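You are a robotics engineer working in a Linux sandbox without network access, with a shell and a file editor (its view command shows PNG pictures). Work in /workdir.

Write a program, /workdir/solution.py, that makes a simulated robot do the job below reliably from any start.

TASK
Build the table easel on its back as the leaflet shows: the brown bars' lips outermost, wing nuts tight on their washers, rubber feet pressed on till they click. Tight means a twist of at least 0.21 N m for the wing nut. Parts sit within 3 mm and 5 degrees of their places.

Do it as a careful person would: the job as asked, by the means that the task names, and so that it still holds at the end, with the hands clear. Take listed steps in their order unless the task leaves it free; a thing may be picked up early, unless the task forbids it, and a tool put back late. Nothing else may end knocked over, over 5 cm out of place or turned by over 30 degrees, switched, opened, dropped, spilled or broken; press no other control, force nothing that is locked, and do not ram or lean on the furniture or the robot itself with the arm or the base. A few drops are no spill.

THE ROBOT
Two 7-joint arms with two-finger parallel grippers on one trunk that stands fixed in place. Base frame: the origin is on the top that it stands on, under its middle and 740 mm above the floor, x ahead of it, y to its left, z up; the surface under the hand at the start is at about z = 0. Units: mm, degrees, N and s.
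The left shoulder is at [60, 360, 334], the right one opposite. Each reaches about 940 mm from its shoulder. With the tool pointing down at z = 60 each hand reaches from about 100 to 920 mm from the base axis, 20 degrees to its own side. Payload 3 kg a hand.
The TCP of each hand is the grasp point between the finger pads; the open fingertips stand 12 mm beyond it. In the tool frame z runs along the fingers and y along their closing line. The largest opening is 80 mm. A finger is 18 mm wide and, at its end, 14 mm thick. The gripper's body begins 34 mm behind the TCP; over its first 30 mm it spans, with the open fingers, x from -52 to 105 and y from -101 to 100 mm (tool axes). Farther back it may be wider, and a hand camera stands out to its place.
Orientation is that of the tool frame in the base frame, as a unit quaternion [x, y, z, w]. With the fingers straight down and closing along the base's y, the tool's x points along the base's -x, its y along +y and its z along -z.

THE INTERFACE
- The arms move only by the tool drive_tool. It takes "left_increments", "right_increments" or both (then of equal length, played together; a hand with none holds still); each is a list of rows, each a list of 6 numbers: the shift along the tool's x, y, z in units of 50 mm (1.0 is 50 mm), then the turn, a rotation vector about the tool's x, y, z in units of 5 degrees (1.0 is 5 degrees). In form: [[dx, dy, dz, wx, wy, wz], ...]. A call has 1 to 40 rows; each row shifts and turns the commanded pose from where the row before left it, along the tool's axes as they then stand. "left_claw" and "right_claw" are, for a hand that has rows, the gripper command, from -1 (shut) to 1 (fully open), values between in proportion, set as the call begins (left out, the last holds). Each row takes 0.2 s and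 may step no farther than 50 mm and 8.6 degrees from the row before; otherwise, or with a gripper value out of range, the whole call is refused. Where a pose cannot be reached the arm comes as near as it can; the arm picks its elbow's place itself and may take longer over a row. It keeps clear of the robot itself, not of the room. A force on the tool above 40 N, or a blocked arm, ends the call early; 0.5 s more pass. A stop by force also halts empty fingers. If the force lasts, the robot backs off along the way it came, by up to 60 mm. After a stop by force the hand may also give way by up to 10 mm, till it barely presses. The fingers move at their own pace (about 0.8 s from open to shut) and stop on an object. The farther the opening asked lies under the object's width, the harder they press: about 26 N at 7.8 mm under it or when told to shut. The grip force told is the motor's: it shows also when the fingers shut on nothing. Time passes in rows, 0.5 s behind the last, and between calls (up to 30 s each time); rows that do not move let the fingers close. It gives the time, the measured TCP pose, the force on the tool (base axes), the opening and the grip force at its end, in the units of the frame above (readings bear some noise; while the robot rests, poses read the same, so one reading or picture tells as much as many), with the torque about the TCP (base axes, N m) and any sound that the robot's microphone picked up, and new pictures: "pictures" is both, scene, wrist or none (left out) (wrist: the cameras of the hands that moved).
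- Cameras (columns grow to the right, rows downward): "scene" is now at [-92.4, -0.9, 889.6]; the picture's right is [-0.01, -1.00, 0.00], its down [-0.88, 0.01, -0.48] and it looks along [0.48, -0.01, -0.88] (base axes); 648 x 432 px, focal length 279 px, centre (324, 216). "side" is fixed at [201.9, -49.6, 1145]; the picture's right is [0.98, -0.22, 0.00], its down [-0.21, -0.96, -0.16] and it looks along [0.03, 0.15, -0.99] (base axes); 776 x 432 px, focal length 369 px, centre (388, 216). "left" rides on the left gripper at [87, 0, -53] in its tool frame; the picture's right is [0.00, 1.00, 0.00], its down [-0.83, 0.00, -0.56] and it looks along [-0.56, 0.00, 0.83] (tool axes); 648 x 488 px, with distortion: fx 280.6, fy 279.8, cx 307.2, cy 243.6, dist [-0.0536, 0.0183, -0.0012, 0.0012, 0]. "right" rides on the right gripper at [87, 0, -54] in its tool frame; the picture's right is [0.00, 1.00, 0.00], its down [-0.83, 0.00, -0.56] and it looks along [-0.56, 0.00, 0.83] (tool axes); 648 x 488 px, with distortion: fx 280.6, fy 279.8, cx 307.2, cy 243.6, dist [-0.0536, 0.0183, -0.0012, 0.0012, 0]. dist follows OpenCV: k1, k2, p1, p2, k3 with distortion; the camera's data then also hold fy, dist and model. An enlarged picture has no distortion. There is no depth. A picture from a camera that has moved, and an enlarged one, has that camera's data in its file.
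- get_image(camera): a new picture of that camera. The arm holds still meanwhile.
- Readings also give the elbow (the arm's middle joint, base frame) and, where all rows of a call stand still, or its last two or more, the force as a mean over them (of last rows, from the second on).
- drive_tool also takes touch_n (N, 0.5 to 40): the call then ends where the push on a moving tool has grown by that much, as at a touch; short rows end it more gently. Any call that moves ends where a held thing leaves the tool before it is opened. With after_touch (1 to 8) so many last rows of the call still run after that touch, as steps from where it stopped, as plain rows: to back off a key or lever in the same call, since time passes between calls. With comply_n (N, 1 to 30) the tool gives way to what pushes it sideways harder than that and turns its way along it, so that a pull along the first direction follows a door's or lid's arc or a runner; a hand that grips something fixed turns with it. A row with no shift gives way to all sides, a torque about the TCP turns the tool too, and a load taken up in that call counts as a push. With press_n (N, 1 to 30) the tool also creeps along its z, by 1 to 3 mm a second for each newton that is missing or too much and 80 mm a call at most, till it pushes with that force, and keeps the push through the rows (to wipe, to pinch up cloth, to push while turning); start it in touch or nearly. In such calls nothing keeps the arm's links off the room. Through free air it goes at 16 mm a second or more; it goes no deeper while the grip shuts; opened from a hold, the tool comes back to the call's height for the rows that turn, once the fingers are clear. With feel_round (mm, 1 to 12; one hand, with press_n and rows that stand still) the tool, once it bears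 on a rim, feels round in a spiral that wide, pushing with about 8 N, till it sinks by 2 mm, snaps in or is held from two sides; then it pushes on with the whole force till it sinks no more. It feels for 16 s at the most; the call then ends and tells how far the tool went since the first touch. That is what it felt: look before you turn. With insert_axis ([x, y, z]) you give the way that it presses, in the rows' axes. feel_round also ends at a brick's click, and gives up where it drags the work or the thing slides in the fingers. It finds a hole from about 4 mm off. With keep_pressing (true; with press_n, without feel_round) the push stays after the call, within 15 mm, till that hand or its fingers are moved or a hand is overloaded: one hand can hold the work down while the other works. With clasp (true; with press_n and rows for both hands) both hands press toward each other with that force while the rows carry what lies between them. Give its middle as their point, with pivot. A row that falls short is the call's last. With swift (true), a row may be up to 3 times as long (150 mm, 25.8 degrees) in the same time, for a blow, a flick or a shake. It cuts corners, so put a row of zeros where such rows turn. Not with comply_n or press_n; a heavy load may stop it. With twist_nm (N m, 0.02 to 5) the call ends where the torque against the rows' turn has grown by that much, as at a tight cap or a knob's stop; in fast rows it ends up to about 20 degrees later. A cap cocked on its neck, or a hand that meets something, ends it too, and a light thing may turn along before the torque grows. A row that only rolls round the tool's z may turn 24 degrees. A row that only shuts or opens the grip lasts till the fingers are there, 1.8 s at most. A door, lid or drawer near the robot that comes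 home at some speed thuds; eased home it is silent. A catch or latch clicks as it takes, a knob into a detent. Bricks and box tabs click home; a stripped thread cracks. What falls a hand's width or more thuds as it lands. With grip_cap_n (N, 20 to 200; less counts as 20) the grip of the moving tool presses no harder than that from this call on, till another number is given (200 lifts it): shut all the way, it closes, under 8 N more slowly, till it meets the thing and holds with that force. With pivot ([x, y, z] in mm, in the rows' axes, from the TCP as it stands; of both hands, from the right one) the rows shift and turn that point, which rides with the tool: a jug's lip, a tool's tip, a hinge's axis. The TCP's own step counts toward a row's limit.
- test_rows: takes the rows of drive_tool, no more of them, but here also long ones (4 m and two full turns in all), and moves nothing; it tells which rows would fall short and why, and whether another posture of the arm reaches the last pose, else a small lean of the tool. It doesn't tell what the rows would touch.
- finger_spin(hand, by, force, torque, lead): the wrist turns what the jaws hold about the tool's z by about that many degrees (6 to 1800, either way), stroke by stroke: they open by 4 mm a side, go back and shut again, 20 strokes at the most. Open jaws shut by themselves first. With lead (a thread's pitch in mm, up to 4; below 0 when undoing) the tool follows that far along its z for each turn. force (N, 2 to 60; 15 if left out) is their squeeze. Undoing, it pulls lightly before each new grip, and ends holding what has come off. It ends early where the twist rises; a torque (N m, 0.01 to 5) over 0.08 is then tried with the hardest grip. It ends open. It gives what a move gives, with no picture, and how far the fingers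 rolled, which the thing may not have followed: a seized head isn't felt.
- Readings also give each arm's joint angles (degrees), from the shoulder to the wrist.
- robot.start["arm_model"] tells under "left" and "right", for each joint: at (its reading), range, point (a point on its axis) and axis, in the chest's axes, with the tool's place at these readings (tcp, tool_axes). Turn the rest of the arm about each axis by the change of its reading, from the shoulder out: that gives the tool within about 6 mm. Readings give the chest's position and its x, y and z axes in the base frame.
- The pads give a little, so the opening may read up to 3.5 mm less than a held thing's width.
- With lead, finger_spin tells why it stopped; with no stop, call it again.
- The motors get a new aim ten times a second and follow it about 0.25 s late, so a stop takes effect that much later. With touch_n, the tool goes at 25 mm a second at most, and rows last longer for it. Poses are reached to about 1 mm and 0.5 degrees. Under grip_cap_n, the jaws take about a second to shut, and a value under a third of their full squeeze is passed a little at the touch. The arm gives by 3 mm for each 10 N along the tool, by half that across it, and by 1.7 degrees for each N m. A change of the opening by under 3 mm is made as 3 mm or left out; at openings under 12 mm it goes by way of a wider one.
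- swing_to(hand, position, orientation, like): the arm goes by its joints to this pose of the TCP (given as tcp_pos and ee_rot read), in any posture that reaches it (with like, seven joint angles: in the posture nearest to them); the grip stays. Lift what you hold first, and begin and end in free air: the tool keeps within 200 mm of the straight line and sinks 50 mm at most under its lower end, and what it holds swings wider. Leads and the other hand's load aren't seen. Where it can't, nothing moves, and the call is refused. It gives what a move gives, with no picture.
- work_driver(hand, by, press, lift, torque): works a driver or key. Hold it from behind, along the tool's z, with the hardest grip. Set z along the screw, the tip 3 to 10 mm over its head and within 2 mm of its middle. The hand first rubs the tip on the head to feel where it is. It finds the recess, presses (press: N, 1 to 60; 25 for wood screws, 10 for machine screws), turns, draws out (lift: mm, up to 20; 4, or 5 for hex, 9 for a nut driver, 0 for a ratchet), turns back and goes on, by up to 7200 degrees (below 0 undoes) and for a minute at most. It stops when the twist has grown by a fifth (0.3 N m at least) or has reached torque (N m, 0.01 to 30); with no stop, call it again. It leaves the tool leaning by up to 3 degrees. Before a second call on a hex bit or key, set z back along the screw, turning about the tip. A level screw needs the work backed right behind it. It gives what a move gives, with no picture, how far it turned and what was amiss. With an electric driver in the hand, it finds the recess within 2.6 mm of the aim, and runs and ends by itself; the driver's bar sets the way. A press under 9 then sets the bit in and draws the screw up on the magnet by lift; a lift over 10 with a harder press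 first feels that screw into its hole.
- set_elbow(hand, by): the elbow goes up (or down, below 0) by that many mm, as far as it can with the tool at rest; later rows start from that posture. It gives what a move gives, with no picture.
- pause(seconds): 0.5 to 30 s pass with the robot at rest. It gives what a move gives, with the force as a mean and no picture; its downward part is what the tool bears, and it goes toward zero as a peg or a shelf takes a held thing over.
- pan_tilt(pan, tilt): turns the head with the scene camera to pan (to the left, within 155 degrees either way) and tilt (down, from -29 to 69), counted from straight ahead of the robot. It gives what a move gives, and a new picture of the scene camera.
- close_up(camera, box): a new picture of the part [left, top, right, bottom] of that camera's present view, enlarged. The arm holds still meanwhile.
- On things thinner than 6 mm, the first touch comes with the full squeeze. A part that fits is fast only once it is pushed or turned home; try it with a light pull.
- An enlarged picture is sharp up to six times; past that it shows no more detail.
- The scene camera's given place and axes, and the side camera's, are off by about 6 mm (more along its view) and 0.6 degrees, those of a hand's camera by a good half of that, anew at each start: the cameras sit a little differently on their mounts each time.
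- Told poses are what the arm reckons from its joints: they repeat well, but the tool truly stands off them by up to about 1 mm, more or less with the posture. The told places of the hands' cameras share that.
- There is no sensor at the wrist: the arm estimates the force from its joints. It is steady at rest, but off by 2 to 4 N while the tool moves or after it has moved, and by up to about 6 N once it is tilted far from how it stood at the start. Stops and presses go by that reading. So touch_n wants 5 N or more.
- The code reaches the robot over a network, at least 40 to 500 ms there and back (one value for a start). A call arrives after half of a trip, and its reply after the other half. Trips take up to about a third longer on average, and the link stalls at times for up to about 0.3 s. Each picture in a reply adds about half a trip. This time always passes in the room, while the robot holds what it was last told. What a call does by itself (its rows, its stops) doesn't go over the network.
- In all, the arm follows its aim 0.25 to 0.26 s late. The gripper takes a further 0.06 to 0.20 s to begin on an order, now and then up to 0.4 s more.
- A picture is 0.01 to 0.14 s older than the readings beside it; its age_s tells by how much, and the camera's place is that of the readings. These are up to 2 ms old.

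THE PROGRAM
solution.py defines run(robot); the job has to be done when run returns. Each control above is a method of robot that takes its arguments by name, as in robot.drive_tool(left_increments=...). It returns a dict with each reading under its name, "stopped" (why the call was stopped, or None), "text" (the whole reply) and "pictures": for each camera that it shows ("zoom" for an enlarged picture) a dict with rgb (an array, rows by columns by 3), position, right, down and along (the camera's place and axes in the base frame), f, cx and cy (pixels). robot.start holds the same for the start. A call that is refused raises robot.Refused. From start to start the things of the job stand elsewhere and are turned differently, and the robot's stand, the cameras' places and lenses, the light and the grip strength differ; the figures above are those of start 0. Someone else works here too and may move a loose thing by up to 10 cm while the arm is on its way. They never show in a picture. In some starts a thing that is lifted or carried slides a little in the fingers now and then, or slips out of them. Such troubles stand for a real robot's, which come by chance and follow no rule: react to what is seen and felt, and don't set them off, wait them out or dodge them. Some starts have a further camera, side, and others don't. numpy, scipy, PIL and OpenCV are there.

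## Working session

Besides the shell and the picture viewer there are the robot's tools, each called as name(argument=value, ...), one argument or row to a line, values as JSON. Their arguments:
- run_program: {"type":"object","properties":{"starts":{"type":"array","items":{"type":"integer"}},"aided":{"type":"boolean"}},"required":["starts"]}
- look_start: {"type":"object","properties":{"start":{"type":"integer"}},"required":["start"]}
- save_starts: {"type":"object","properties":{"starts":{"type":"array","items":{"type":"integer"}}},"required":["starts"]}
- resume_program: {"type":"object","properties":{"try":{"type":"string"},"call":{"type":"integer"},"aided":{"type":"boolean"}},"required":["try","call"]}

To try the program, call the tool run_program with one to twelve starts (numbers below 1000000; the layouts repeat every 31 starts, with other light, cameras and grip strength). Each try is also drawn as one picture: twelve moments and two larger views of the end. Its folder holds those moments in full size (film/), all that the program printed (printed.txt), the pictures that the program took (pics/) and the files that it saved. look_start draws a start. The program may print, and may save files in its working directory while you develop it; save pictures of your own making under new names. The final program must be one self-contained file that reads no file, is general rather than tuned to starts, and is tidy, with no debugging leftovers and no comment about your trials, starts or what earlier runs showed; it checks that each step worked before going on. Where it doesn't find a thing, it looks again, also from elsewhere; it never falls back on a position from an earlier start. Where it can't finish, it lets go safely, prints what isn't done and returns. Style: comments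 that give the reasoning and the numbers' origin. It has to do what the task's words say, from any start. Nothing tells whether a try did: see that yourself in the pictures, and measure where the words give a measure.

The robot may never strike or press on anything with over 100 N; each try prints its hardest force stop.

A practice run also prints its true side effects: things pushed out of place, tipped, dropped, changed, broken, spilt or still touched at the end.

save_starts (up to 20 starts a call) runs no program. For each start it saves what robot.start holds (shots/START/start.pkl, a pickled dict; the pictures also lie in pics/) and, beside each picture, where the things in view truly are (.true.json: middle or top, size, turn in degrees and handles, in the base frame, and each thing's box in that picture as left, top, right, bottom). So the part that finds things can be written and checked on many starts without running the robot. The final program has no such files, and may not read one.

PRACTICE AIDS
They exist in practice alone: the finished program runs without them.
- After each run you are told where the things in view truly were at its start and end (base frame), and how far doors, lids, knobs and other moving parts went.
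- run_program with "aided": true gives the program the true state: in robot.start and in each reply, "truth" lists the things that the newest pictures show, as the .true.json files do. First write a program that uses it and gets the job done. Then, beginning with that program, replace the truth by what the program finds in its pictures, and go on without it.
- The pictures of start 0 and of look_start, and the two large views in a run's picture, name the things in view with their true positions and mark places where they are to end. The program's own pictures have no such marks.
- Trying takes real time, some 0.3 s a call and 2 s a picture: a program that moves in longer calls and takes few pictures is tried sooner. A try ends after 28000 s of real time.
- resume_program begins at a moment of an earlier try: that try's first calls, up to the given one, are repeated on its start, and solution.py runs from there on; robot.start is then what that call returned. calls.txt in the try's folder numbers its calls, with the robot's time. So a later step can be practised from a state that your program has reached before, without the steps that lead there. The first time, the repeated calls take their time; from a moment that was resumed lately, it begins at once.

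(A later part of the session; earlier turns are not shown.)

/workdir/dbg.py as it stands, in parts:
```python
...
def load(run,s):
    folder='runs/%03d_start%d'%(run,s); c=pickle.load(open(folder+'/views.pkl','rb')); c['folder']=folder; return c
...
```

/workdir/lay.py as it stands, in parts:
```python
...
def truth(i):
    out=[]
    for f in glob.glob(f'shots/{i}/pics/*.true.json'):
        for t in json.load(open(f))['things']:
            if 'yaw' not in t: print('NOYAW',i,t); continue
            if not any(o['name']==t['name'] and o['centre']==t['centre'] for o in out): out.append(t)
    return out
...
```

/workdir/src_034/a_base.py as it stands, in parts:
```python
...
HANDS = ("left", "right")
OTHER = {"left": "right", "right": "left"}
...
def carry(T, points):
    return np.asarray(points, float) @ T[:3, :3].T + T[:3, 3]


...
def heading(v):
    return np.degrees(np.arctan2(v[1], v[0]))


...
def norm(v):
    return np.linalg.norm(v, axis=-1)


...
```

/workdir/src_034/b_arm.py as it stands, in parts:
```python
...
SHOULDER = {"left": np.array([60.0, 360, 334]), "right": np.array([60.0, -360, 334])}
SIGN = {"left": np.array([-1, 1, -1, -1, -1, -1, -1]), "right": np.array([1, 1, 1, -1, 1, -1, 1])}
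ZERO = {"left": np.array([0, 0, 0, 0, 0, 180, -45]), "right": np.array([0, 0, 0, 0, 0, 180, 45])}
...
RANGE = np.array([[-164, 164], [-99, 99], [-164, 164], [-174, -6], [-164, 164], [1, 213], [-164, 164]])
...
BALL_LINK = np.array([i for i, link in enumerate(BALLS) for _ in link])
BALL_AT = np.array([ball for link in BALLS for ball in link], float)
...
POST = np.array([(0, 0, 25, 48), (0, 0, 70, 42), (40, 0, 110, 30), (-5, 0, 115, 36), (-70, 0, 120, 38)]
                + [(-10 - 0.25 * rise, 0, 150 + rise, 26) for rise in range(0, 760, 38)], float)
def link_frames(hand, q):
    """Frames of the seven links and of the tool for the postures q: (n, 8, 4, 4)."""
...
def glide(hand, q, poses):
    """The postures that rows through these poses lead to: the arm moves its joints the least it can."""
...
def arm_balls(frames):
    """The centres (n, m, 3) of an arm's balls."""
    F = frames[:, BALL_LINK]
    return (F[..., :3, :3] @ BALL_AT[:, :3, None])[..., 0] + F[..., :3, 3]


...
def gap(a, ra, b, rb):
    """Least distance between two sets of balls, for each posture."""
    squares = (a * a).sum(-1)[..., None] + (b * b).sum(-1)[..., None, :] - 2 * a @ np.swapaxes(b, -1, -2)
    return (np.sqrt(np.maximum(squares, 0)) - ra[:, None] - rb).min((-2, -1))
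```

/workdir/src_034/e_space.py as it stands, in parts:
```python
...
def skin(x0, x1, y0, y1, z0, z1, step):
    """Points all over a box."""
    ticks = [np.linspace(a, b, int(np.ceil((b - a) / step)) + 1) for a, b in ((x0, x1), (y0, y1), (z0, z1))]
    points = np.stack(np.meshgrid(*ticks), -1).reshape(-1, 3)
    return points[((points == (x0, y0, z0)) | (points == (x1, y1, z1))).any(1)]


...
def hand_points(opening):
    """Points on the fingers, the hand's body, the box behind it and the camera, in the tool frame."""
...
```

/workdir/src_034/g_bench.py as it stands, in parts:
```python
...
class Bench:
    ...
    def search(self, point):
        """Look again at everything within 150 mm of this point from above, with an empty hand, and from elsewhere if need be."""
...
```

View /workdir/pics/a.png

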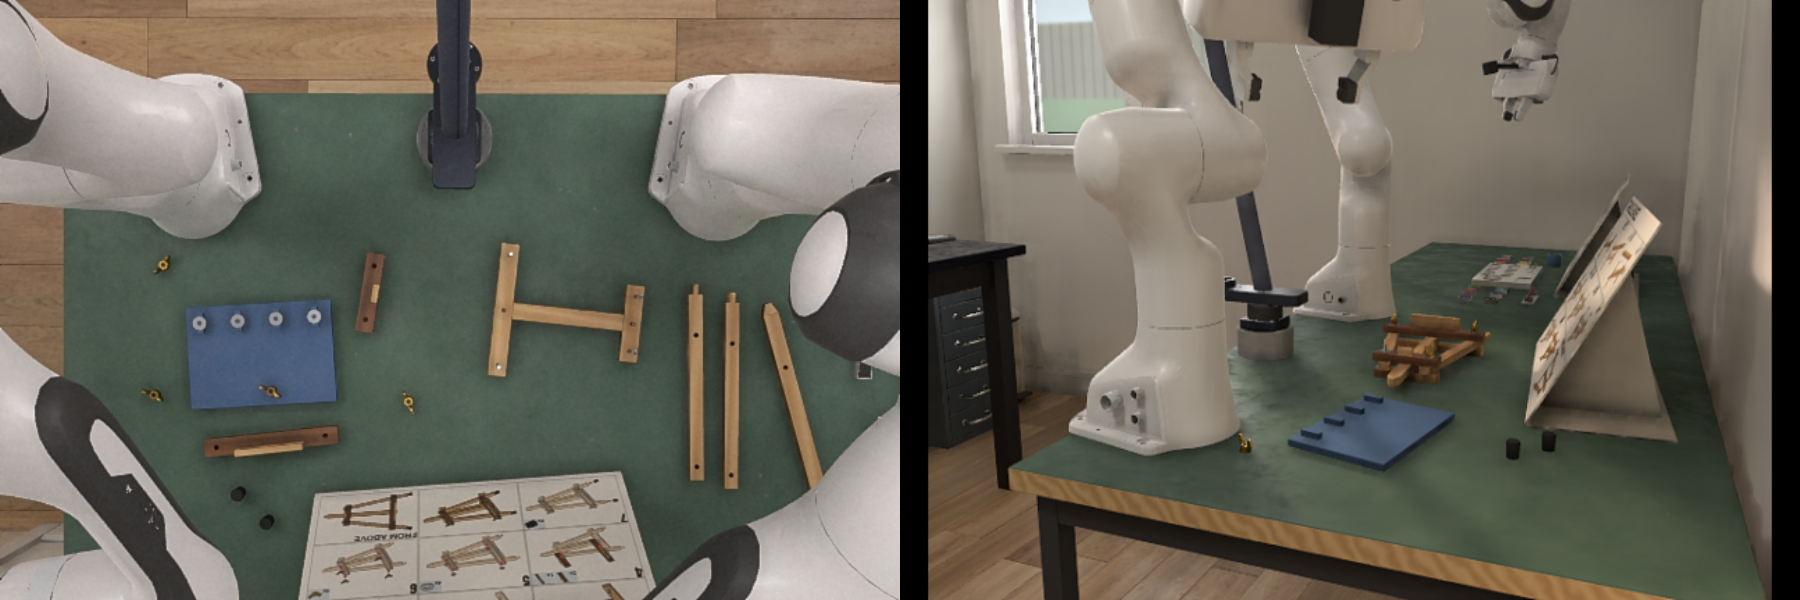

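```bash
cd /workdir; cat ex/sv2.py; ls runs/031_start*/ | head -14; grep -h "robot's body\|robots body" runs/03[14]*/spy.txt | grep -c blocked;  grep "blocked" runs/0[23]*/spy.txt | sed -e "s/.*start\([0-9]*\).spy.txt:\([0-9]*\).*| \([lr]\) p/\1 \2 \3 /; s/M\[.*\] o/ o/; s/stops so far.*blocked//" | cut -c1-200; python - <<'E'
import lay,numpy as np
out=[]
for L in range(31):
    for t in lay.truth(L):
        k=t['name'].split()[-1]
        if k in('nut','foot','washer'):
            c=np.array(t['centre'])
            for nm,b in (('L',(60,360)),('R',(60,-360)),('P',(0,0))):
                d=c[:2]-b
                if np.hypot(*d)<175: out.append((round(np.hypot(*d)),nm,L,k,d.round().tolist(),round(t['tilt'])))
for o in sorted(out): print(o)
E
```

```text
def main(robot):
    job=Job(robot); b=job.bench; b.survey(); link=job.arms['left'].link
    note('RESULT',{k:[round(p.score,2) for p in b.of_kind(k)] for k in KIT},'lacks',[k for k in KIT if b.lacks(k)])
    rng=np.random.default_rng(int(abs(robot.start['right_tcp_pos'][1])*10)); out=STATE['extra']['probes']=[]; space=b.space()
    def probe(arm,mid,goal):
        poses=between(arm.aim,mid,50,8.5); poses=poses if len(poses)<17 else None
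        if poses is None: return
        n=len(poses); d=goal-mid[:3,3]; poses+=[shift(*d*k/(40-n))@mid for k in range(1,41-n)]
        if not Space().admits(arm.hand,glide(arm.hand,arm.q,poses[:n+2]),arm.other.q).all(): return
        rows=np.array([untwist(inv(A)@B) for A,B in zip([arm.aim]+poses,poses)])/(50,50,50,5,5,5)
        try: r=robot.test_rows(**{arm.hand+'_increments':rows.round(6).tolist()})
        except robot.Refused as e: return
        out.append((arm.hand,arm.q,arm.other.q,poses,r['text'][:600])); return True
    for hand in HANDS:
        arm=job.arms[hand]; s=SHOULDER[hand]; side=np.sign(s[1])
        for k in range(3):
            try:
                bearing=rng.uniform(-65,50)*side; yaw=rng.uniform(0,360)
                at=lambda r,z,be: np.r_[s[:2]+r*np.array([np.cos(np.radians(be)),np.sin(np.radians(be))]),z]
                plan=next(filter(None,(space.plan(hand,[down(at(300,130,bearing),yaw+j)]) for j in range(0,360,60))),None)
                if not plan or not space.takes(raised(plan.poses[0],-20),80): continue
                arm.travel(space,plan); link.settle(); y0=heading(arm.aim[:,1])+90; n=0
                for j in range(60):
                    be=bearing+rng.uniform(-25,25); z=rng.uniform(14,70); T=down(at(300,z,be),y0+rng.uniform(-80,80),rng.choice(TILTS))
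                    goal=at(60,z,be) if j%3 else np.array([20,0,z]) if abs(be+50*side)<30 else at(60,z,be)
                    n+=bool(probe(arm,T,goal))
                    if n==12: break
            except Trouble as t: note('TROUBLE',t)
    # arm against arm
    for k in range(3):
        try:
            h=job.arms[HANDS[k%2]]; arm=h.other; side=np.sign(SHOULDER[h.hand][1]); c=np.array([rng.uniform(250,350),rng.uniform(-60,60),130])
            arm.park(space)
            p1=next(filter(None,(space.plan(h.hand,[down(c+(0,60*side,0),rng.uniform(0,360),rng.choice(TILTS))]) for j in range(9))),None)
            h.travel(space,p1); h.anchored=True
            p2=next(filter(None,(space.plan(arm.hand,[down(c+(0,-290*side,0),rng.uniform(0,360))],beside=h.q) for j in range(9))),None)
            arm.travel(space,p2); link.settle(); y0=heading(arm.aim[:,1])+90; n=0
            for j in range(50):
                T=down(arm.aim[:3,3]+rng.uniform(-1,1,3)*(90,30,20)+(0,0,rng.choice([0,0,100])),y0+rng.uniform(-80,80),rng.choice(TILTS))
                n+=bool(probe(arm,T,np.r_[c[0]+rng.uniform(-80,80),c[1]+40*side,T[2,3]]))
                if n==12: break
            h.anchored=False
        except (Trouble,AttributeError) as t: note('TROUBLE',t); h.anchored=False
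runs/031_start126/:
calls.txt
film
film.png
log.txt
pics
printed.txt
solution.py
spy.txt
views.pkl

runs/031_start127/:
calls.txt
film
2
124 340 r [209.9, 29.5, 166.7] F[-0.1, 0.4, -1.7]  o17.9 q[38, 7, 36, 136, -22, 63, -162] the left forearm leant on something, up to 12 N / ; the commanded pose is now the measured one
196 747 r [178.8, -423.1, 36.9] F[3.3, -8.7, -1.6]  o78.3 q[-3, 16, -7, 166, -18, 52, -3] right joints allow a turn about the tool's z of: [100.0, 0.0] /  (hand on the robot's body); the commanded pos
196 749 r [180.6, -421.8, 80.1] F[2.0, -1.6, -0.1]  o79.5 q[-2, 4, -6, 169, -17, 61, -3] right joints allow a turn about the tool's z of: [100.0, 0.0] /  (hand on the robot's body); the commanded pose
NOYAW 25 {'name': 'light switch rocker', 'centre': [736.0, -636.0, 403.0], 'handles': [[737.0, -636.0, 383.0]], 'moves': 'turns', 'axis': [0.0, -1.0, 0.0], 'pivot': [737.0, -636.0, 403.0], 'now': 7.0, 'shut_open': [-7.0, 7.0]}
NOYAW 25 {'name': 'second light switch rocker', 'centre': [736.0, -663.0, 403.0], 'handles': [[737.0, -663.0, 383.0]], 'moves': 'turns', 'axis': [0.0, -1.0, 0.0], 'pivot': [737.0, -663.0, 403.0], 'now': 7.0, 'shut_open': [-7.0, 7.0]}
NOYAW 25 {'name': 'light switch rocker', 'centre': [736.0, -636.0, 403.0], 'handles': [[737.0, -636.0, 383.0]], 'moves': 'turns', 'axis': [0.0, -1.0, 0.0], 'pivot': [737.0, -636.0, 403.0], 'now': 7.0, 'shut_open': [-7.0, 7.0], 'box': [516, 11, 531, 25]}
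NOYAW 25 {'name': 'second light switch rocker', 'centre': [736.0, -663.0, 403.0], 'handles': [[737.0, -663.0, 383.0]], 'moves': 'turns', 'axis': [0.0, -1.0, 0.0], 'pivot': [737.0, -663.0, 403.0], 'now': 7.0, 'shut_open': [-7.0, 7.0], 'box': [523, 11, 541, 31]}
NOYAW 25 {'name': 'light switch rocker', 'centre': [736.0, -636.0, 403.0], 'handles': [[737.0, -636.0, 383.0]], 'moves': 'turns', 'axis': [0.0, -1.0, 0.0], 'pivot': [737.0, -636.0, 403.0], 'now': 7.0, 'shut_open': [-7.0, 7.0]}
NOYAW 25 {'name': 'second light switch rocker', 'centre': [736.0, -663.0, 403.0], 'handles': [[737.0, -663.0, 383.0]], 'moves': 'turns', 'axis': [0.0, -1.0, 0.0], 'pivot': [737.0, -663.0, 403.0], 'now': 7.0, 'shut_open': [-7.0, 7.0]}
NOYAW 25 {'name': 'light switch rocker', 'centre': [736.0, -636.0, 403.0], 'handles': [[737.0, -636.0, 383.0]], 'moves': 'turns', 'axis': [0.0, -1.0, 0.0], 'pivot': [737.0, -636.0, 403.0], 'now': 7.0, 'shut_open': [-7.0, 7.0]}
NOYAW 25 {'name': 'second light switch rocker', 'centre': [736.0, -663.0, 403.0], 'handles': [[737.0, -663.0, 383.0]], 'moves': 'turns', 'axis': [0.0, -1.0, 0.0], 'pivot': [737.0, -663.0, 403.0], 'now': 7.0, 'shut_open': [-7.0, 7.0]}
(87, 'P', 5, 'nut', [47.0, -73.0], 0)
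(97, 'P', 2, 'nut', [44.0, -86.0], 0)
(97, 'P', 15, 'nut', [87.0, -44.0], 0)
(106, 'P', 7, 'nut', [105.0, 16.0], 0)
(114, 'R', 10, 'nut', [108.0, -38.0], 0)
(125, 'R', 15, 'nut', [-31.0, 121.0], 0)
(133, 'R', 19, 'nut', [132.0, -15.0], 0)
(137, 'R', 2, 'nut', [102.0, 92.0], 0)
(145, 'P', 7, 'nut', [113.0, -91.0], 0)
(147, 'R', 0, 'nut', [147.0, -8.0], 0)
(149, 'R', 24, 'nut', [117.0, 92.0], 0)
(151, 'R', 28, 'nut', [50.0, 142.0], 0)
(151, 'R', 30, 'nut', [95.0, 117.0], 0)
(159, 'P', 3, 'nut', [87.0, -133.0], 0)
(160, 'R', 13, 'nut', [115.0, -111.0], 0)
(160, 'R', 20, 'nut', [94.0, 129.0], 0)
(163, 'P', 12, 'nut', [138.0, -86.0], 0)
(163, 'R', 13, 'foot', [148.0, 68.0], 0)
(163, 'R', 30, 'foot', [139.0, -85.0], 0)
(173, 'R', 6, 'washer', [132.0, 112.0], 0)
(175, 'P', 9, 'nut', [155.0, -81.0], 0)
```

```bash
cd /workdir; cat > t29.py <<'E'
from dbg import *
import re
rows=[]
for f in sorted(glob.glob('runs/031_start*/views.pkl')):
    c=pickle.load(open(f,'rb'))
    for hand,q,oq,poses,text in (c['extra'] or {}).get('probes',[]):
        m=re.search(r"row (\d+): ([^;]*); short by ([\d.]+)",text)
        rows.append((hand,q,oq,poses,m and int(m[1]),m and m[2],m and float(m[3]),text))
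from collections import Counter
print(Counter(r[5] for r in rows)); print(rows[0][-1]); 
pickle.dump(rows,open('probes.pkl','wb'))
body=skin(-20,20,-102,102,-90,-33,8); cam=np.vstack([skin(66,91,-23,23,-80,-48,8),skin(91,105,-23,23,-85,-66,8)]); tips=skin(-9,9,-26,26,-6,12,5)
out=[]
for hand,q,oq,poses,k,why,short,_ in rows:
    if why and 'body' in why and k>2:
        A,B=poses[k-2],poses[k-1]; L=norm((B-A)[:3,3]); T=B.copy(); T[:3,3]=B[:3,3]-(B-A)[:3,3]/max(L,1e-6)*short
        if short>L+8: continue
        def rad(p,c): 
            P=carry(T,p); d=norm(P[:,:2]-c); i=d.argmin(); return d[i],P[i,2]
        s=SHOULDER[hand][:2]
        if norm(T[:2,3]-s)<norm(T[:2,3]):
            out.append((heading(T[:2,3]-s)*np.sign(s[1]),np.degrees(np.arcsin(T[2,0])),*rad(tips,s),*rad(body,s),*rad(cam,s),short))
out=np.array(out); print(len(out)); np.set_printoptions(precision=0)
print(out[out[:,4].argsort()][::max(1,len(out)//60)])
E
python t29.py
```

```text
Counter({"the arm would meet the robot's body": 494, 'joint 4 at its end (1 is at the shoulder)': 194, 'the arm would meet the other arm': 98, 'joint 4, 7 at its end (1 is at the shoulder)': 58, None: 16, 'joint 1 at its end (1 is at the shoulder)': 2, 'joint 1, 3, 4 at its end (1 is at the shoulder)': 1, 'joint 3, 4 at its end (1 is at the shoulder)': 1, 'joint 1, 4, 7 at its end (1 is at the shoulder)': 1})
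left hand would fall short: row 15, 20, 21, 22, 23, 24, 25, 26, 27, 28, 29, 30, 31, 32, 33, 34, 35, 36, 37, 38, 39, 40 (row 15: the arm would meet the robot's body; short by 6.0 mm and 0.0 degrees; no clear posture reaches the last pose from here)
381
[[ 66. -36. 147.  12.  82.  55. 193.  17.   6.]
 [ 37.  36. 146.  11.  85.  54. 145. 131.   6.]
 [ -4. -36. 117.  53.  86.  96. 191.  57.   7.]
 [  8.  54. 109.  33.  87.  68. 112. 134.   5.]
 [ 42.  54. 177.  37.  89.  90. 175. 141.   7.]
 [-41.  54. 127.  35.  90.  71. 130. 137.   7.]
 [ 37.  20. 165.   7.  91.  53. 168. 113.   6.]
 [ 43.  54. 168.  60.  92. 103. 171. 169.   7.]
 [-29.  36. 159.  16.  93.  59. 159. 141.   7.]
 [ 19.  20. 166.  11.  93.  57. 167. 102.   7.]
 [-39.  54. 161.  39.  94.  74. 164. 140.   5.]
 [ 27.  36. 164.  47.  94.  90. 167. 143.   5.]
 [-35.  54. 153.  40.  95.  75. 156. 141.   6.]
 [  3. -36. 158.  23.  95.  65. 205.  27.   7.]
 [-48.  54. 123.  32.  95.  67. 126. 134.   5.]
 [-21.  54. 147.  57.  95.  93. 150. 159.   8.]
 [-16.   0. 136.  38.  96. 122. 201. 112.   5.]
 [-18.  36. 165.  53.  97.  96. 166. 146.   5.]
 [ 23.  54. 174.  18.  98.  57. 177. 122.   8.]
 [-39.  36. 111.  62.  98. 105.  93. 182.   4.]
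 [ -2.  36. 180.  34.  98.  78. 188. 138.   7.]
 [ 36.  20. 180.  48.  98. 123. 199. 143.   5.]
 [-32.   0. 173.  47.  99. 131. 213. 121.   7.]
 [-41.  36. 174.  27.  99.  70. 176. 122.   6.]
 [-55.   0. 155.  23. 100. 107. 214.  97.   4.]
 [-10. -20. 186.  23. 101.  98. 173.  40.   7.]
 [-62.   0. 161.  26. 102.  75. 130. 105.   4.]
 [ 34. -36. 110.  15. 102.  58. 195.  19.   8.]
 [-66. -36. 178.  41. 102.  75. 200.  37.   5.]
 [-36.   0. 179.  32. 103.  87. 199. 106.   3.]
 [ 15.  36. 165.  63. 105. 106. 162. 183.   7.]
 [-60. -36. 193.  24. 107.  86. 186.  25.   6.]
 [ 52.  54.  93.  70. 108. 106.  95. 172.   8.]
 [-14.   0. 151.  39. 112. 123.  95. 118.   5.]
 [-45.  36. 105.  58. 115. 101.  78. 177.   7.]
 [ 10. -36. 193.  63. 117. 107. 214.  69.   4.]
 [  6.  36. 110.  60. 120. 103.  83. 179.   4.]
 [ 34.   0. 135.  32. 122. 116. 209. 106.   7.]
 [-66.  36. 106.  60. 123. 102.  74. 179.   8.]
 [ 20.  54.  96.  30. 125.  66.  97. 132.   8.]
 [-17.  54. 100.  21. 128.  56. 101. 123.   8.]
 [-44.  54. 101.  56. 129.  91. 103. 157.   8.]
 [  3.   0. 142.  30. 131. 114. 217. 104.   7.]
 [ 28.  36. 123.  42. 134.  85.  95. 162.   4.]
 [ 44.  36. 118.  61. 135. 104.  86. 180.   8.]
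 [ 14. -36. 206.  21. 136.  82. 100.  28.   8.]
 [-68. -36. 149.  60. 138. 102. 234.  64.   7.]
 [ 39.  20. 225.  68. 140. 143. 253. 163.   5.]
 [ -5. -36. 221.  63. 142. 106. 224.  63.   8.]
 [  9.  36. 129.  49. 146.  92.  97. 169.   7.]
 [-15.  36. 134.  28. 150.  71. 103. 148.   4.]
 [ 41.   0. 175.  40. 152.  96.  94. 119.   4.]
 [ 70.  36. 136.  33. 154.  76. 104. 153.   6.]
 [-22.  36. 138.  35. 155.  78. 106. 155.   8.]
 [-57.   0. 179.  50. 157. 134.  98. 129.   7.]
 [ 11.   0. 179.  54. 160. 138.  95. 133.   7.]
 [-10.  20. 241.  67. 162. 142. 277. 162.   5.]
 [ 19.  20. 162.  15. 167.  61.  99. 122.   5.]
 [ 29.   0. 189.  27. 177. 111.  96. 106.   8.]
 [  6.   0. 196.  47. 183. 131. 102. 126.   4.]
 [-25. -20. 183.  17. 187.  63. 274.  48.   6.]
 [ 10.  36. 258.  45. 199. 106. 275. 149.   7.]
 [-37.  36. 268. 144. 207. 187. 262. 264.   5.]
 [-26.  -0. 276.  71. 242. 155. 346. 145.   7.]]
```

```bash
cd /workdir; cat > t30.py <<'E'
from dbg import *
rows=pickle.load(open('probes.pkl','rb'))
out=[]
HP=hand_points(24)
for hand,q,oq,poses,k,why,short,_ in rows:
    if why and 'body' in why and k>2:
        A,B=poses[k-2],poses[k-1]; L=norm((B-A)[:3,3]); T=B.copy(); T[:3,3]=B[:3,3]-(B-A)[:3,3]/max(L,1e-6)*short
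        if short>L+8: continue
        path=glide(hand,q,poses[:k-1]+[T]); 
        if ((path[-1]<RANGE[:,0])|(path[-1]>RANGE[:,1])).any(): continue
        out.append((hand,path[-1],T,oq,short))
pickle.dump(out,open('stops.pkl','wb'))
res=[]
for hand,q,T,oq,short in out:
    P=carry(T,HP); balls=arm_balls(link_frames(hand,q)); s=SHOULDER[hand][:2]
    d=norm(P[:,:2]-s); low=P[:,2]<150
    i=np.where(low,d,1e3).argmin()
    root=BALL_LINK<2; outer=BALL_LINK>3
    g=gap(P[None],np.zeros(len(P)),balls[:,root],BALL_AT[root,3])[0]
    lk=(BALL_LINK>3)&(BALL_LINK<7)
    g2=gap(balls[:,lk],BALL_AT[lk,3],balls[:,root],BALL_AT[root,3])[0]
    b=balls[0,lk]; g3=np.where(b[:,2]-BALL_AT[lk,3]<150,norm(b[:,:2]-s)-BALL_AT[lk,3],999).min()
    gp=gap(P[None],np.zeros(len(P)),POST[:,:3],POST[:,3])[0]; gpl=gap(balls[:,lk],BALL_AT[lk,3],POST[:,:3],POST[:,3])[0]
    res.append((d[i],P[i,2],heading(P[i,:2]-s)*np.sign(s[1]),*HP[i],g,g2,g3,gp,gpl))
res=np.array(res); np.set_printoptions(precision=0)
sel=(res[:,6]>25)&(res[:,7]>25)&(res[:,9]>25)&(res[:,10]>25)
print(len(res),sel.sum()); r=res[sel]; print(np.percentile(r[:,0],[0,5,25,50,75,90,95,100]))
print(r[r[:,0].argsort()][::4,:9])
sel=(res[:,0]>108)&(res[:,9]>25)&(res[:,10]>25); print('root',np.percentile(np.minimum(res[sel,6],res[sel,7]),[0,5,25,50,75,90,95,100]), sel.sum())
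sel=(res[:,0]>108)&(res[:,6]>25)&(res[:,7]>25); print('post',np.percentile(np.minimum(res[sel,9],res[sel,10]),[0,5,25,50,75,90,95,100]), sel.sum())
E
python t30.py
```

```text
296 183
[ 83.  87.  95.  99. 106. 147. 172. 450.]
[[  83.   93.   74.   20. -102.  -33.   49.   73.  145.]
 [  85.   54.   66.   20. -102.  -33.   59.   73.  133.]
 [  87.   98.   31.   20.  102.  -33.   49.   74.  181.]
 [  89.   72.   64.  -20. -102.  -80.   45.   41.   90.]
 [  90.   71.   -2.   20. -102.  -33.   70.   78.  152.]
 [  92.   15.   41.    9.   26.   12.   42.   64.  174.]
 [  93.   95.   15.   20.  102.  -33.   55.   66.  184.]
 [  93.  135.   52.   20. -102.  -90.   38.   39.   99.]
 [  94.   74.   -0.   20.  102.  -33.   55.   77.  175.]
 [  94.   99.  -38.   20.  102.  -33.   54.   60.  187.]
 [  95.   75.  -59.   20. -102.  -33.   70.   80.  188.]
 [  95.  135.    8.   91.   23.  -48.   34.   44.  167.]
 [  95.   67.   -7.   20.  102.  -33.   69.   80.  183.]
 [  95.  100.  -10.   20. -102.  -33.   53.   74.  181.]
 [  96.   69.   -4.   20. -102.  -33.   74.   79.  188.]
 [  96.   62.  -19.   20.  102.  -33.   60.   53.  164.]
 [  96.  122.   23.  -20. -102.  -90.   45.   28.   91.]
 [  97.  130.   39.   91.  -23.  -48.   37.   54.  178.]
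 [  97.  120.  -31.  105.   23.  -85.   47.   34.  150.]
 [  98.   99.   -2.  -20. -102.  -90.   58.   37.   97.]
 [  98.  111.   -5.  -20. -102.  -90.   51.   55.  155.]
 [  98.   75.   26.    0. -102.  -33.   51.   73.  171.]
 [  98.  123.   24.  -20.  102.  -90.   46.   44.  155.]
 [  99.  131.  -23.  -20.  102.  -90.   44.   37.  154.]
 [  99.   97.    2.   20. -102.  -33.   47.   75.  161.]
 [ 100.  101.  -41.  105.  -23.  -85.   58.   65.  156.]
 [ 101.   98.   -7.   20.  102.  -90.   61.   48.  154.]
 [ 101.   56.  -34.    9.  -26.   12.   43.   84.  184.]
 [ 102.   58.  -22.    9.  -26.   12.   43.   91.  184.]
 [ 102.   51.   -5.    0.  102.  -52.   68.   42.  170.]
 [ 103.   27.  -48.    9.   21.   12.   49.   65.  183.]
 [ 103.   87.  -34.  -10.  102.  -62.   54.   44.  160.]
 [ 104.   64.   -3.    9.   26.   12.   45.   85.  186.]
 [ 104.   50.  -60.    9.  -26.   12.   47.   74.  173.]
 [ 105.  100.   -4.    0. -102.  -90.   56.   73.  165.]
 [ 107.   86.  -42.   20.  102.  -90.   65.   47.  163.]
 [ 107.  129.  -39.   91.  -12.  -48.   47.   72.  187.]
 [ 110.  110.  -63.  -20. -102.  -90.   63.   79.  159.]
 [ 126.   72.   10.  -20. -102.  -90.   96.   29.   88.]
 [ 136.  101.  -25.  -20. -102.  -90.   90.   45.  127.]
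 [ 140.   96.   -9.  -20. -102.  -90.   95.   27.  101.]
 [ 147.  103.  -29.  -20.  102.  -33.   99.   43.  209.]
 [ 160.   85.   10.  -20. -102.  -33.  113.   69.  230.]
 [ 169.  104.   35.  -20.  102.  -33.  116.   43.  209.]
 [ 229.  146.  -24.  -20.  102.  -42.  165.   50.  999.]
 [ 237.  145.  -26.  -53.   26.  -80.  178.   79.  999.]]
root [-21.  -3.  18.  44.  58.  75.  80. 110.] 56
post [-55. -32. -22.  -9. 131. 321. 386. 497.] 112
```

```bash
cd /workdir; cat >> t30.py <<'E'
print()
rows=[]
for (hand,q,T,oq,short),r in zip(out,res):
    P=carry(T,HP); balls=arm_balls(link_frames(hand,q))[0]; lk=(BALL_LINK>1)&(BALL_LINK<7)
    P=np.vstack([np.c_[P,0*P[:,0]],np.c_[balls[lk],BALL_AT[lk,3]]]); low=P[:,2]-P[:,3]<150
    d=min(np.where(low,norm(P[:,:2]-SHOULDER[h][:2])-P[:,3],1e3).min() for h in HANDS)
    if d>110:
        dp=norm(P[:,:2])-P[:,3]; i=dp.argmin()
        rows.append((d,r[6],r[7],dp[i],*P[i],*q[[3,5]]))
rows=np.array(rows); print(len(rows)); print(rows[rows[:,3].argsort()][::2])
E
python t30.py | awk '/^$/{p=1} p'; grep "passed its limit" runs/034*/spy.txt | sed -e "s/.*start\([0-9]*\).spy.txt:\([0-9]*\).*| \([lr]\) p/\1 \2 \3 /; s/stops so far.*//" | cut -c1-140
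```

```text
121
[[ 218.  159.  106.  -43.    5.    4.  241.   50. -155.  130.]
 [ 244.  200.  106.  -30.   18.    8.  262.   50. -155.  146.]
 [ 258.  216.  125.  -22.   18.   -8.  439.   42. -145.  117.]
 [ 207.  170.   99.  -17.   31.  -10.  252.   50. -159.  144.]
 [ 224.  168.  101.  -15.    4.  -14.  403.   30. -158.  148.]
 [ 232.  184.  108.  -11.   29.   26.  270.   50. -155.  126.]
 [ 194.  144.   82.   -8.   25.  -34.  277.   50. -156.  170.]
 [ 188.  129.  107.   -6.   36.  -25.  245.   50. -155.  190.]
 [ 250.  163.  102.   -5.    7.  -36.  304.   42. -157.  129.]
 [ 196.  141.   93.   -2.   44.  -20.  235.   50. -162.  170.]
 [ 221.  176.  102.    1.   38.  -34.  261.   50. -157.  161.]
 [ 268.  130.  100.    1.   -3.  -43.  322.   42. -158.  110.]
 [ 241.  183.   92.    4.   21.   20.  206.   25. -162.  165.]
 [ 222.  166.   96.    5.  -44.  -32.  241.   50. -160.  170.]
 [ 219.  170.   85.    8.   15.  -56.  246.   50. -165.  212.]
 [ 223.  173.   87.    9.   32.   11.  161.   25. -164.  190.]
 [ 238.  194.  131.   12.   49.  -46.  523.   55. -142.  100.]
 [ 240.  186.   96.   13.    3.   12.  169.    0. -160.  158.]
 [ 239.  180.   87.   13.   13.    3.  122.    0. -164.  171.]
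 [ 213.  160.   84.   15.   15.    2.  128.    0. -158.  154.]
 [ 230.  181.  115.   16.   61.  -25.  273.   50. -151.  179.]
 [ 268.  201.  123.   18.   18.   -4.   97.    0. -146.  122.]
 [ 228.  178.   93.   22.    4.   21.  124.    0. -162.  168.]
 [1000.  156.  110.   22.   -5.  -78.  474.   56. -153.  102.]
 [ 213.  161.   71.   25.   23.   10.  159.    0. -157.  164.]
 [ 137.  150.   78.   27.   23.   14.  120.    0. -169.  190.]
 [ 217.  159.   95.   28.   26.   10.   81.    0. -161.  150.]
 [ 226.  168.  101.   30.   30.    3.  113.    0. -158.  149.]
 [ 211.  168.   79.   31.   25.  -18.  136.    0. -158.  163.]
 [ 230.  184.  113.   31.   24.  -20.  156.    0. -152.  129.]
 [ 229.  173.   88.   32.   32.   -6.   59.    0. -156.  145.]
 [ 209.  158.   35.   33.   27.   19.   66.    0. -166.  195.]
 [ 227.  169.   78.   35.   32.  -13.  105.    0. -165.  175.]
 [ 209.  151.   60.   42.   42.   53.  169.   25. -166.  174.]
 [ 176.  160.   41.   44.   34.   28.   61.    0. -165.  137.]
 [ 214.  161.   45.   50.   45.   23.  112.    0. -161.  178.]
 [ 226.  184.  111.   54.   54.    4.   47.    0. -152.  142.]
 [ 186.  145.   80.   54.   52.  -13.   64.    0. -168.  179.]
 [ 132.   83.   16.   65.  -21. -118.  544.   55. -170.  162.]
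 [ 236.  172.   49.  110.   87.   68.  144.    0. -171.  160.]
 [ 139.   90.   18.  131.  138. -126.  554.   55. -169.  170.]
 [ 145.  138.    8.  137.  134. -137.  567.   55. -173.  140.]
 [ 123.   78.   41.  153.  131.   79.  101.    0. -174.  144.]
 [ 129.   80.   55.  171.   78.  152.  103.    0. -172.  136.]
 [ 134.   80.   61.  178.  131.  120.   82.    0. -170.  144.]
 [ 155.  105.   85.  217.  167.  215.  612.   55. -166.  160.]
 [ 144.  118.   66.  263.  173.  199.   63.    0. -171.  150.]
 [ 150.  104.   57.  290.  142.  314.  652.   55. -174.  155.]
 [ 237.  178.   79.  295.  246.  163.  155.    0. -166.  156.]
 [ 128.   72.  -10.  306.   67. -360.  550.   60. -172.  164.]
 [ 177.  121.   10.  309.  -25. -369.  533.   60. -172.  142.]
 [ 175.  120.   40.  318.  -12.  378.  537.   60. -173.  146.]
 [ 147.   99.   43.  322.  216.  239.  143.    0. -173.  142.]
 [ 137.   81.   17.  330.  -15. -389.  534.   60. -172.  126.]
 [ 133.   94.   -9.  331.  178. -279.   61.    0. -173.  153.]
 [ 238.  174.   52.  342.   30.  401.  544.   60. -172.  168.]
 [ 215.  155.   75.  344.  -20.  403.  530.   60. -167.  154.]
 [ 234.  169.   46.  346.   20.  405.  541.   60. -173.  168.]
 [ 163.  110.   75.  355.  209.  287.   63.    0. -170.  182.]
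 [ 117.   50.   55.  359.  228.  278.   98.    0. -170.  122.]
 [ 160.  113.   69.  418.  302.  324.  189.   25. -169.  155.]]
191 460 r [51.3, -76.4, 16.0] F[-2.5, -0.6, -1.1] M[0.06, -0.03, -0.07] o27.8 q[0, 44, 51, 162, 127, 27, -37] right joints allow a turn abou
191 462 r [51.6, -76.2, 17.2] F[-0.9, 1.2, -0.9] M[-0.05, 0.13, 0.16] o2.2 q[-1, 44, 51, 162, 127, 27, -37] right joints allow a turn about 
191 470 r [43.9, -66.3, 15.7] F[-0.6, 0.7, -0.1] M[-0.12, 0.03, 0.03] o28.3 q[5, 42, 50, 162, 130, 30, -36] right joints allow a turn about 
200 174 l [254.1, 485.9, 57.5] F[-0.4, -0.5, 1.9] M[-0.06, -0.2, 0.01] o17.6 q[-58, 21, 40, 154, 137, -23, -159] left joints allow a turn ab
211 987 r [196.6, -113.0, 15.5] F[2.7, 0.9, -1.5] M[-0.17, 0.06, 0.54] o13.3 q[17, 18, 32, 164, 150, 29, -194] right joints allow a turn abo
```

```bash
cd /workdir; ./sp 034 191 458 462 420 | sed 's/ right hand out.*//' ; ./sp 034 211 985 988 420; python - <<'E'
from dbg import *
q=SIGN['right']*np.array([17, 18, 32, 164, 150, 29, -194])+ZERO['right']; F=link_frames('right',q); print(q, F[0,7]); b=arm_balls(F)[0]; print((b[:,2]-BALL_AT[:,3]).min(), carry(F[0,7],hand_points(13))[:,2].min())
q=SIGN['right']*np.array([0, 44, 51, 162, 127, 27, -37])+ZERO['right']; F=link_frames('right',q); print(q, F[0,7]); b=arm_balls(F)[0]; P=carry(F[0,7],hand_points(28)); print((b[:,2]-BALL_AT[:,3]).min(), P[:,2].min(), norm(P[:,:2]-(60,-360)).min(), norm(P[:,:2]).min())
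E
```

```text
458 688.8 close_up {camera: right,box: [217,295,387,423]} | r pNone FNone MNone oNone q[] 
459 690.1 {right_claw: -0.3,right: 1x} | r p[50.6,-75.9,45.7] F[-1.9,1.4,-0.5] M[-0.11,-0.1,-0.03] o27.8 q[-8,40,61,166,127,24,-32] 
460 692.6 {touch_n: 7,right: 9x} | r p[51.3,-76.4,16] F[-2.5,-0.6,-1.1] M[0.06,-0.03,-0.07] o27.8 q[0,44,51,162,127,27,-37]  / stops so far: 1,the hardest at 40 N / stopped in row 9 (right hand): the force on the tool passed its limit at 40 N (the readings are from after the stop); 
461 693.4 {right: 1x} | r p[51.3,-76.3,15.9] F[-2.4,-0.6,-1.1] M[0.07,-0.03,-0.07] o27.8 q[0,44,51,162,127,27,-37]  / stops so far: 1,the hardest at 40 N
462 694.5 {right_claw: -1,right: 1x} | r p[51.6,-76.2,17.2] F[-0.9,1.2,-0.9] M[-0.05,0.13,0.16] o2.2 q[-1,44,51,162,127,27,-37]  / stops so far: 2,the hardest at 40 N / stopped in row 1 (right hand): the force on the tool passed its limit at 40 N (the readings are from after the stop); 
985 2029.3 {right: 1x} | r p[196.4,-112.8,50.5] F[2.1,1.1,-1.2] M[-0.04,0.14,0.47] o13.3 q[14,7,40,168,144,27,-180] 
986 2031.7 {touch_n: 7,right: 8x} | r p[197,-112.7,20.7] F[1.5,1.1,-0.6] M[-0.05,0.05,0.55] o13.3 q[16,17,33,164,149,28,-193] 
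987 2033.4 {touch_n: 6,right: 6x} | r p[196.6,-113,15.5] F[2.7,0.9,-1.5] M[-0.17,0.06,0.54] o13.3 q[17,18,32,164,150,29,-194]  / stops so far: 1,the hardest at 40 N / stopped in row 5 (right hand): the force on the tool passed its limit at 40 N (the readings are from after the stop); 
988 2034.5 {right_claw: -0.32,right: 1x} | r p[196.7,-112.9,15.4] F[1.7,0,-1.9] M[-0.11,-0.04,0.46] o27.3 q[17,18,32,164,150,29,-194]  / stops so far: 1,the hardest at 40 N
[  17   18   32 -164  150  151 -149] [[  -0.     -1.      0.01  195.56]
 [  -0.82    0.01    0.57 -114.91]
 [  -0.57   -0.     -0.82   16.41]
 [   0.      0.      0.      1.  ]]
-3.532185045548488 1.3682334698149283
[   0   44   51 -162  127  153    8] [[ -0.37   0.79  -0.49  52.35]
 [  0.46   0.61   0.64 -74.05]
 [  0.81   0.01  -0.59  15.78]
 [  0.     0.     0.     1.  ]]
-3.20600544453864 -1.5487453734981216 160.72162521258815 76.19524058674195
```

```bash
cd /workdir; cat > t31.py <<'E'
from dbg import *
rows=pickle.load(open('probes.pkl','rb'))
def feats(hand,q,oq):
    balls=arm_balls(link_frames(hand,q)); R=BALL_AT[:,3]; root=BALL_LINK<2; h=BALL_LINK==7; lk=(BALL_LINK>3)&(BALL_LINK<7); mov=BALL_LINK>1
    def cyl(sel): return np.min([np.hypot(np.maximum(norm(balls[:,sel,:2]-SHOULDER[k][:2])-100,0),np.maximum(balls[:,sel,2]-160,0))-R[sel] for k in HANDS],(0,2))
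    T=link_frames(hand,q)[:,7]; tips=np.array([carry(t,skin(-9,9,-26,26,-6,12,9)) for t in T])
    ct=np.min([norm(tips[...,:2]-SHOULDER[k][:2])-100 for k in HANDS],(0,2))
    other=arm_balls(link_frames(OTHER[hand],oq))
    return np.c_[cyl(h),cyl(mov&~h),ct,gap(balls[:,h],R[h],balls[:,root],R[root]),gap(balls[:,lk],R[lk],balls[:,root],R[root]),gap(balls[:,mov],R[mov],POST[:,:3],POST[:,3]),gap(balls[:,mov],R[mov],other,R),np.atleast_2d(q)[:,3]]
S=np.array([feats(h,q,oq)[0] for h,q,T,oq,s in pickle.load(open('stops.pkl','rb'))]); np.set_printoptions(precision=0)
print('hand-cyl links-cyl tips hand-root link-root post other q4')
lim=np.array([8,8,8,15,15,10,-99,-166])
bad=(S>lim).all(1); print(len(S),bad.sum()); print(S[bad])
for i in range(8):
    only=(np.delete(S,i,1)>np.delete(lim+(8,8,8,10,10,0,0,0),i)).all(1); print(i,only.sum(),np.percentile(S[only,i],[0,25,50,75,90,100]) if only.any() else '')
P=[]
for hand,q,oq,poses,k,why,short,_ in rows[::2]:
    path=glide(hand,q,poses[:(k or 41)-2])[:-1]
    if len(path)>2: P.append(feats(hand,path[-3:],oq))
P=np.vstack(P); print('passed'); print(np.percentile(P,[0,1,5,20],axis=0))
E
python t31.py
```

```text
hand-cyl links-cyl tips hand-root link-root post other q4
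296 5
[[  60.   78.  150.  106.   85.  269.  391. -166.]
 [ 111.   84.  186.  153.   60.   13.  247. -166.]
 [ 109.   69.  212.  155.   41.   17.  277. -165.]
 [  76.   45.  120.  125.   62.  276.  362. -164.]
 [ 104.   61.  179.  152.   82.   13.  265. -161.]]
0 9 [  2.   5.  60. 104. 110. 111.]
1 5 [45. 61. 69. 78. 82. 84.]
2 5 [120. 150. 179. 186. 201. 212.]
3 5 [106. 125. 152. 153. 154. 155.]
4 5 [41. 60. 62. 82. 84. 85.]
5 71 [-55. -27. -15.  -7.   7. 276.]
6 5 [247. 265. 277. 362. 380. 391.]
7 34 [-174. -172. -171. -167. -166. -161.]
passed
[[ -13.  -25.    7.   35.  -22.  -41.  -83. -175.]
 [   5.    5.   18.   50.   -8.  -21.  -34. -174.]
 [  14.   27.   33.   60.   15.   -3.    7. -174.]
 [  25.   59.   69.   75.   44.   71.  194. -172.]]
```

```bash
cd /workdir
python - <<'E'
import glob,re,numpy as np
from collections import defaultdict
D=defaultdict(list)
for f in sorted(glob.glob('runs/034*/log.txt')):
    step=None; seq=[]
    for l in open(f):
        w=l.split()
        if len(w)<3: continue
        if w[2]=='STEP': step=w[3]
        if w[2]=='in' and w[4] in('nut','washer'): last=(' '.join(re.findall(r'-?\d+\.?\d*',l.split('[')[1].split(']')[0])[i] for i in(0,2,4)),w[-1])
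        if w[2]=='stud': st=w[-1]
        if w[2]=='depth': seq.append('%.1f/%.1f'%(float(w[3]),float(w[4])))
        if w[2]=='felt': seq.append('felt')
        if (w[2]=='on' or w[2]=='TROUBLE') and seq: D[step].append((f[14:17],w[0],' '.join(seq),w[-1] if w[2]=='on' else '!!')); seq=[]
for k in('washer','nut'):
    print(k,' | '.join('%s %s'%(x[2],x[3]) if len(x[2])<9 else '**%s@%s %s %s'%x for x in D[k]))
E
grep -h "on stud nut" runs/034*/log.txt | awk '{print $NF}' | sort -n | uniq -c | awk '{printf "%s:%s ",$2,$1}'; echo; grep -h " stud \[" runs/034*/log.txt | grep -v "on stud"| awk '{printf "%.1f\n", $NF}' | sort -n | uniq -c | awk '{printf "%s:%s ",$2,$1}'
```

```text
washer **187@264 2.7/9.8 2.6/9.8 felt 1.00 | 7.9/7.9 1.00 | 7.3/6.8 1.00 | 7.9/7.6 1.00 | 8.8/8.1 1.00 | **191@386 3.6/12.0 3.8/12.0 felt 0.56 | 9.0/8.0 1.00 | 7.8/7.1 0.96 | 7.1/6.4 1.00 | 6.3/5.6 1.00 | 8.3/7.7 0.99 | 8.0/7.4 1.00 | 7.9/7.0 1.00 | 8.8/8.1 1.00 | **196@368 0.5/8.3 felt 1.00 | 6.9/6.2 1.00 | 8.3/7.4 1.00 | 7.9/7.2 1.00 | 8.2/7.6 1.00 | 8.4/7.9 1.00 | 8.7/7.8 1.00 | 8.2/7.4 1.00 | 7.8/7.1 0.98 | **205@390 -0.1/6.4 felt 1.00 | 7.1/6.4 1.00 | **211@405 12.0/11.3 1.00 | 6.8/6.2 1.00 | 7.6/7.2 1.00 | 8.0/7.2 1.00 | 8.8/7.8 1.00 | **214@354 0.3/7.5 felt 1.00 | 8.3/7.5 1.00
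nut 4.2/4.4 0.89 | **187@511 2.1/4.4 4.4/4.4 0.77 | 4.5/4.4 0.80 | **187@731 -0.4/4.4 felt 0.83 | 3.1/4.4 0.85 | 4.4/4.4 0.87 | 3.8/4.4 0.50 | **191@766 1.8/4.4 1.6/4.4 felt -3.8/4.4 felt 0.6/4.4 felt 0.52 | 3.0/4.4 0.89 | 3.9/4.4 0.89 | 4.5/4.4 0.89 | **196@665 0.3/4.4 felt 0.83 | 4.4/4.4 0.88 | 4.7/4.4 0.87 | **201@603 0.9/4.4 felt 0.75 | 4.6/4.4 0.90 | 4.4/4.4 0.85 | 4.0/4.4 0.86 | 4.7/4.4 0.85 | 4.5/4.4 0.80 | **211@611 -1.3/4.4 felt 0.77 | 4.8/4.4 0.83 | 4.4/4.4 0.91 | **214@553 2.3/4.4 1.1/4.4 felt !! | **214@645 -8.7/4.4 felt -2.7/4.4 felt -2.7/4.4 felt -2.7/4.4 felt !! | **214@752 -1.8/4.4 felt 1.1/4.4 felt 0.50 | **214@864 -6.7/4.4 felt -7.1/4.4 felt -6.5/4.4 felt -6.8/4.4 felt !! | **214@963 -5.8/4.4 felt -6.2/4.4 felt -6.3/4.4 felt -6.1/4.4 felt !! | **214@1065 -5.7/4.4 felt -8.0/4.4 felt -8.0/4.4 felt -7.6/4.4 felt !!
0.50:15 0.52:1 0.66:1 0.68:1 0.72:1 0.73:1 0.74:1 0.75:2 0.76:1 0.77:2 0.78:1 0.80:4 0.81:1 0.82:4 0.83:3 0.84:4 0.85:8 0.86:4 0.87:4 0.88:1 0.89:5 0.90:3 0.91:6 0.92:1 0.93:1 0.94:1 0.95:2 
0.0:2 0.2:1 0.3:8 0.4:13 0.5:18 0.6:1 0.7:2 0.8:14 0.9:40 1.0:1 
```

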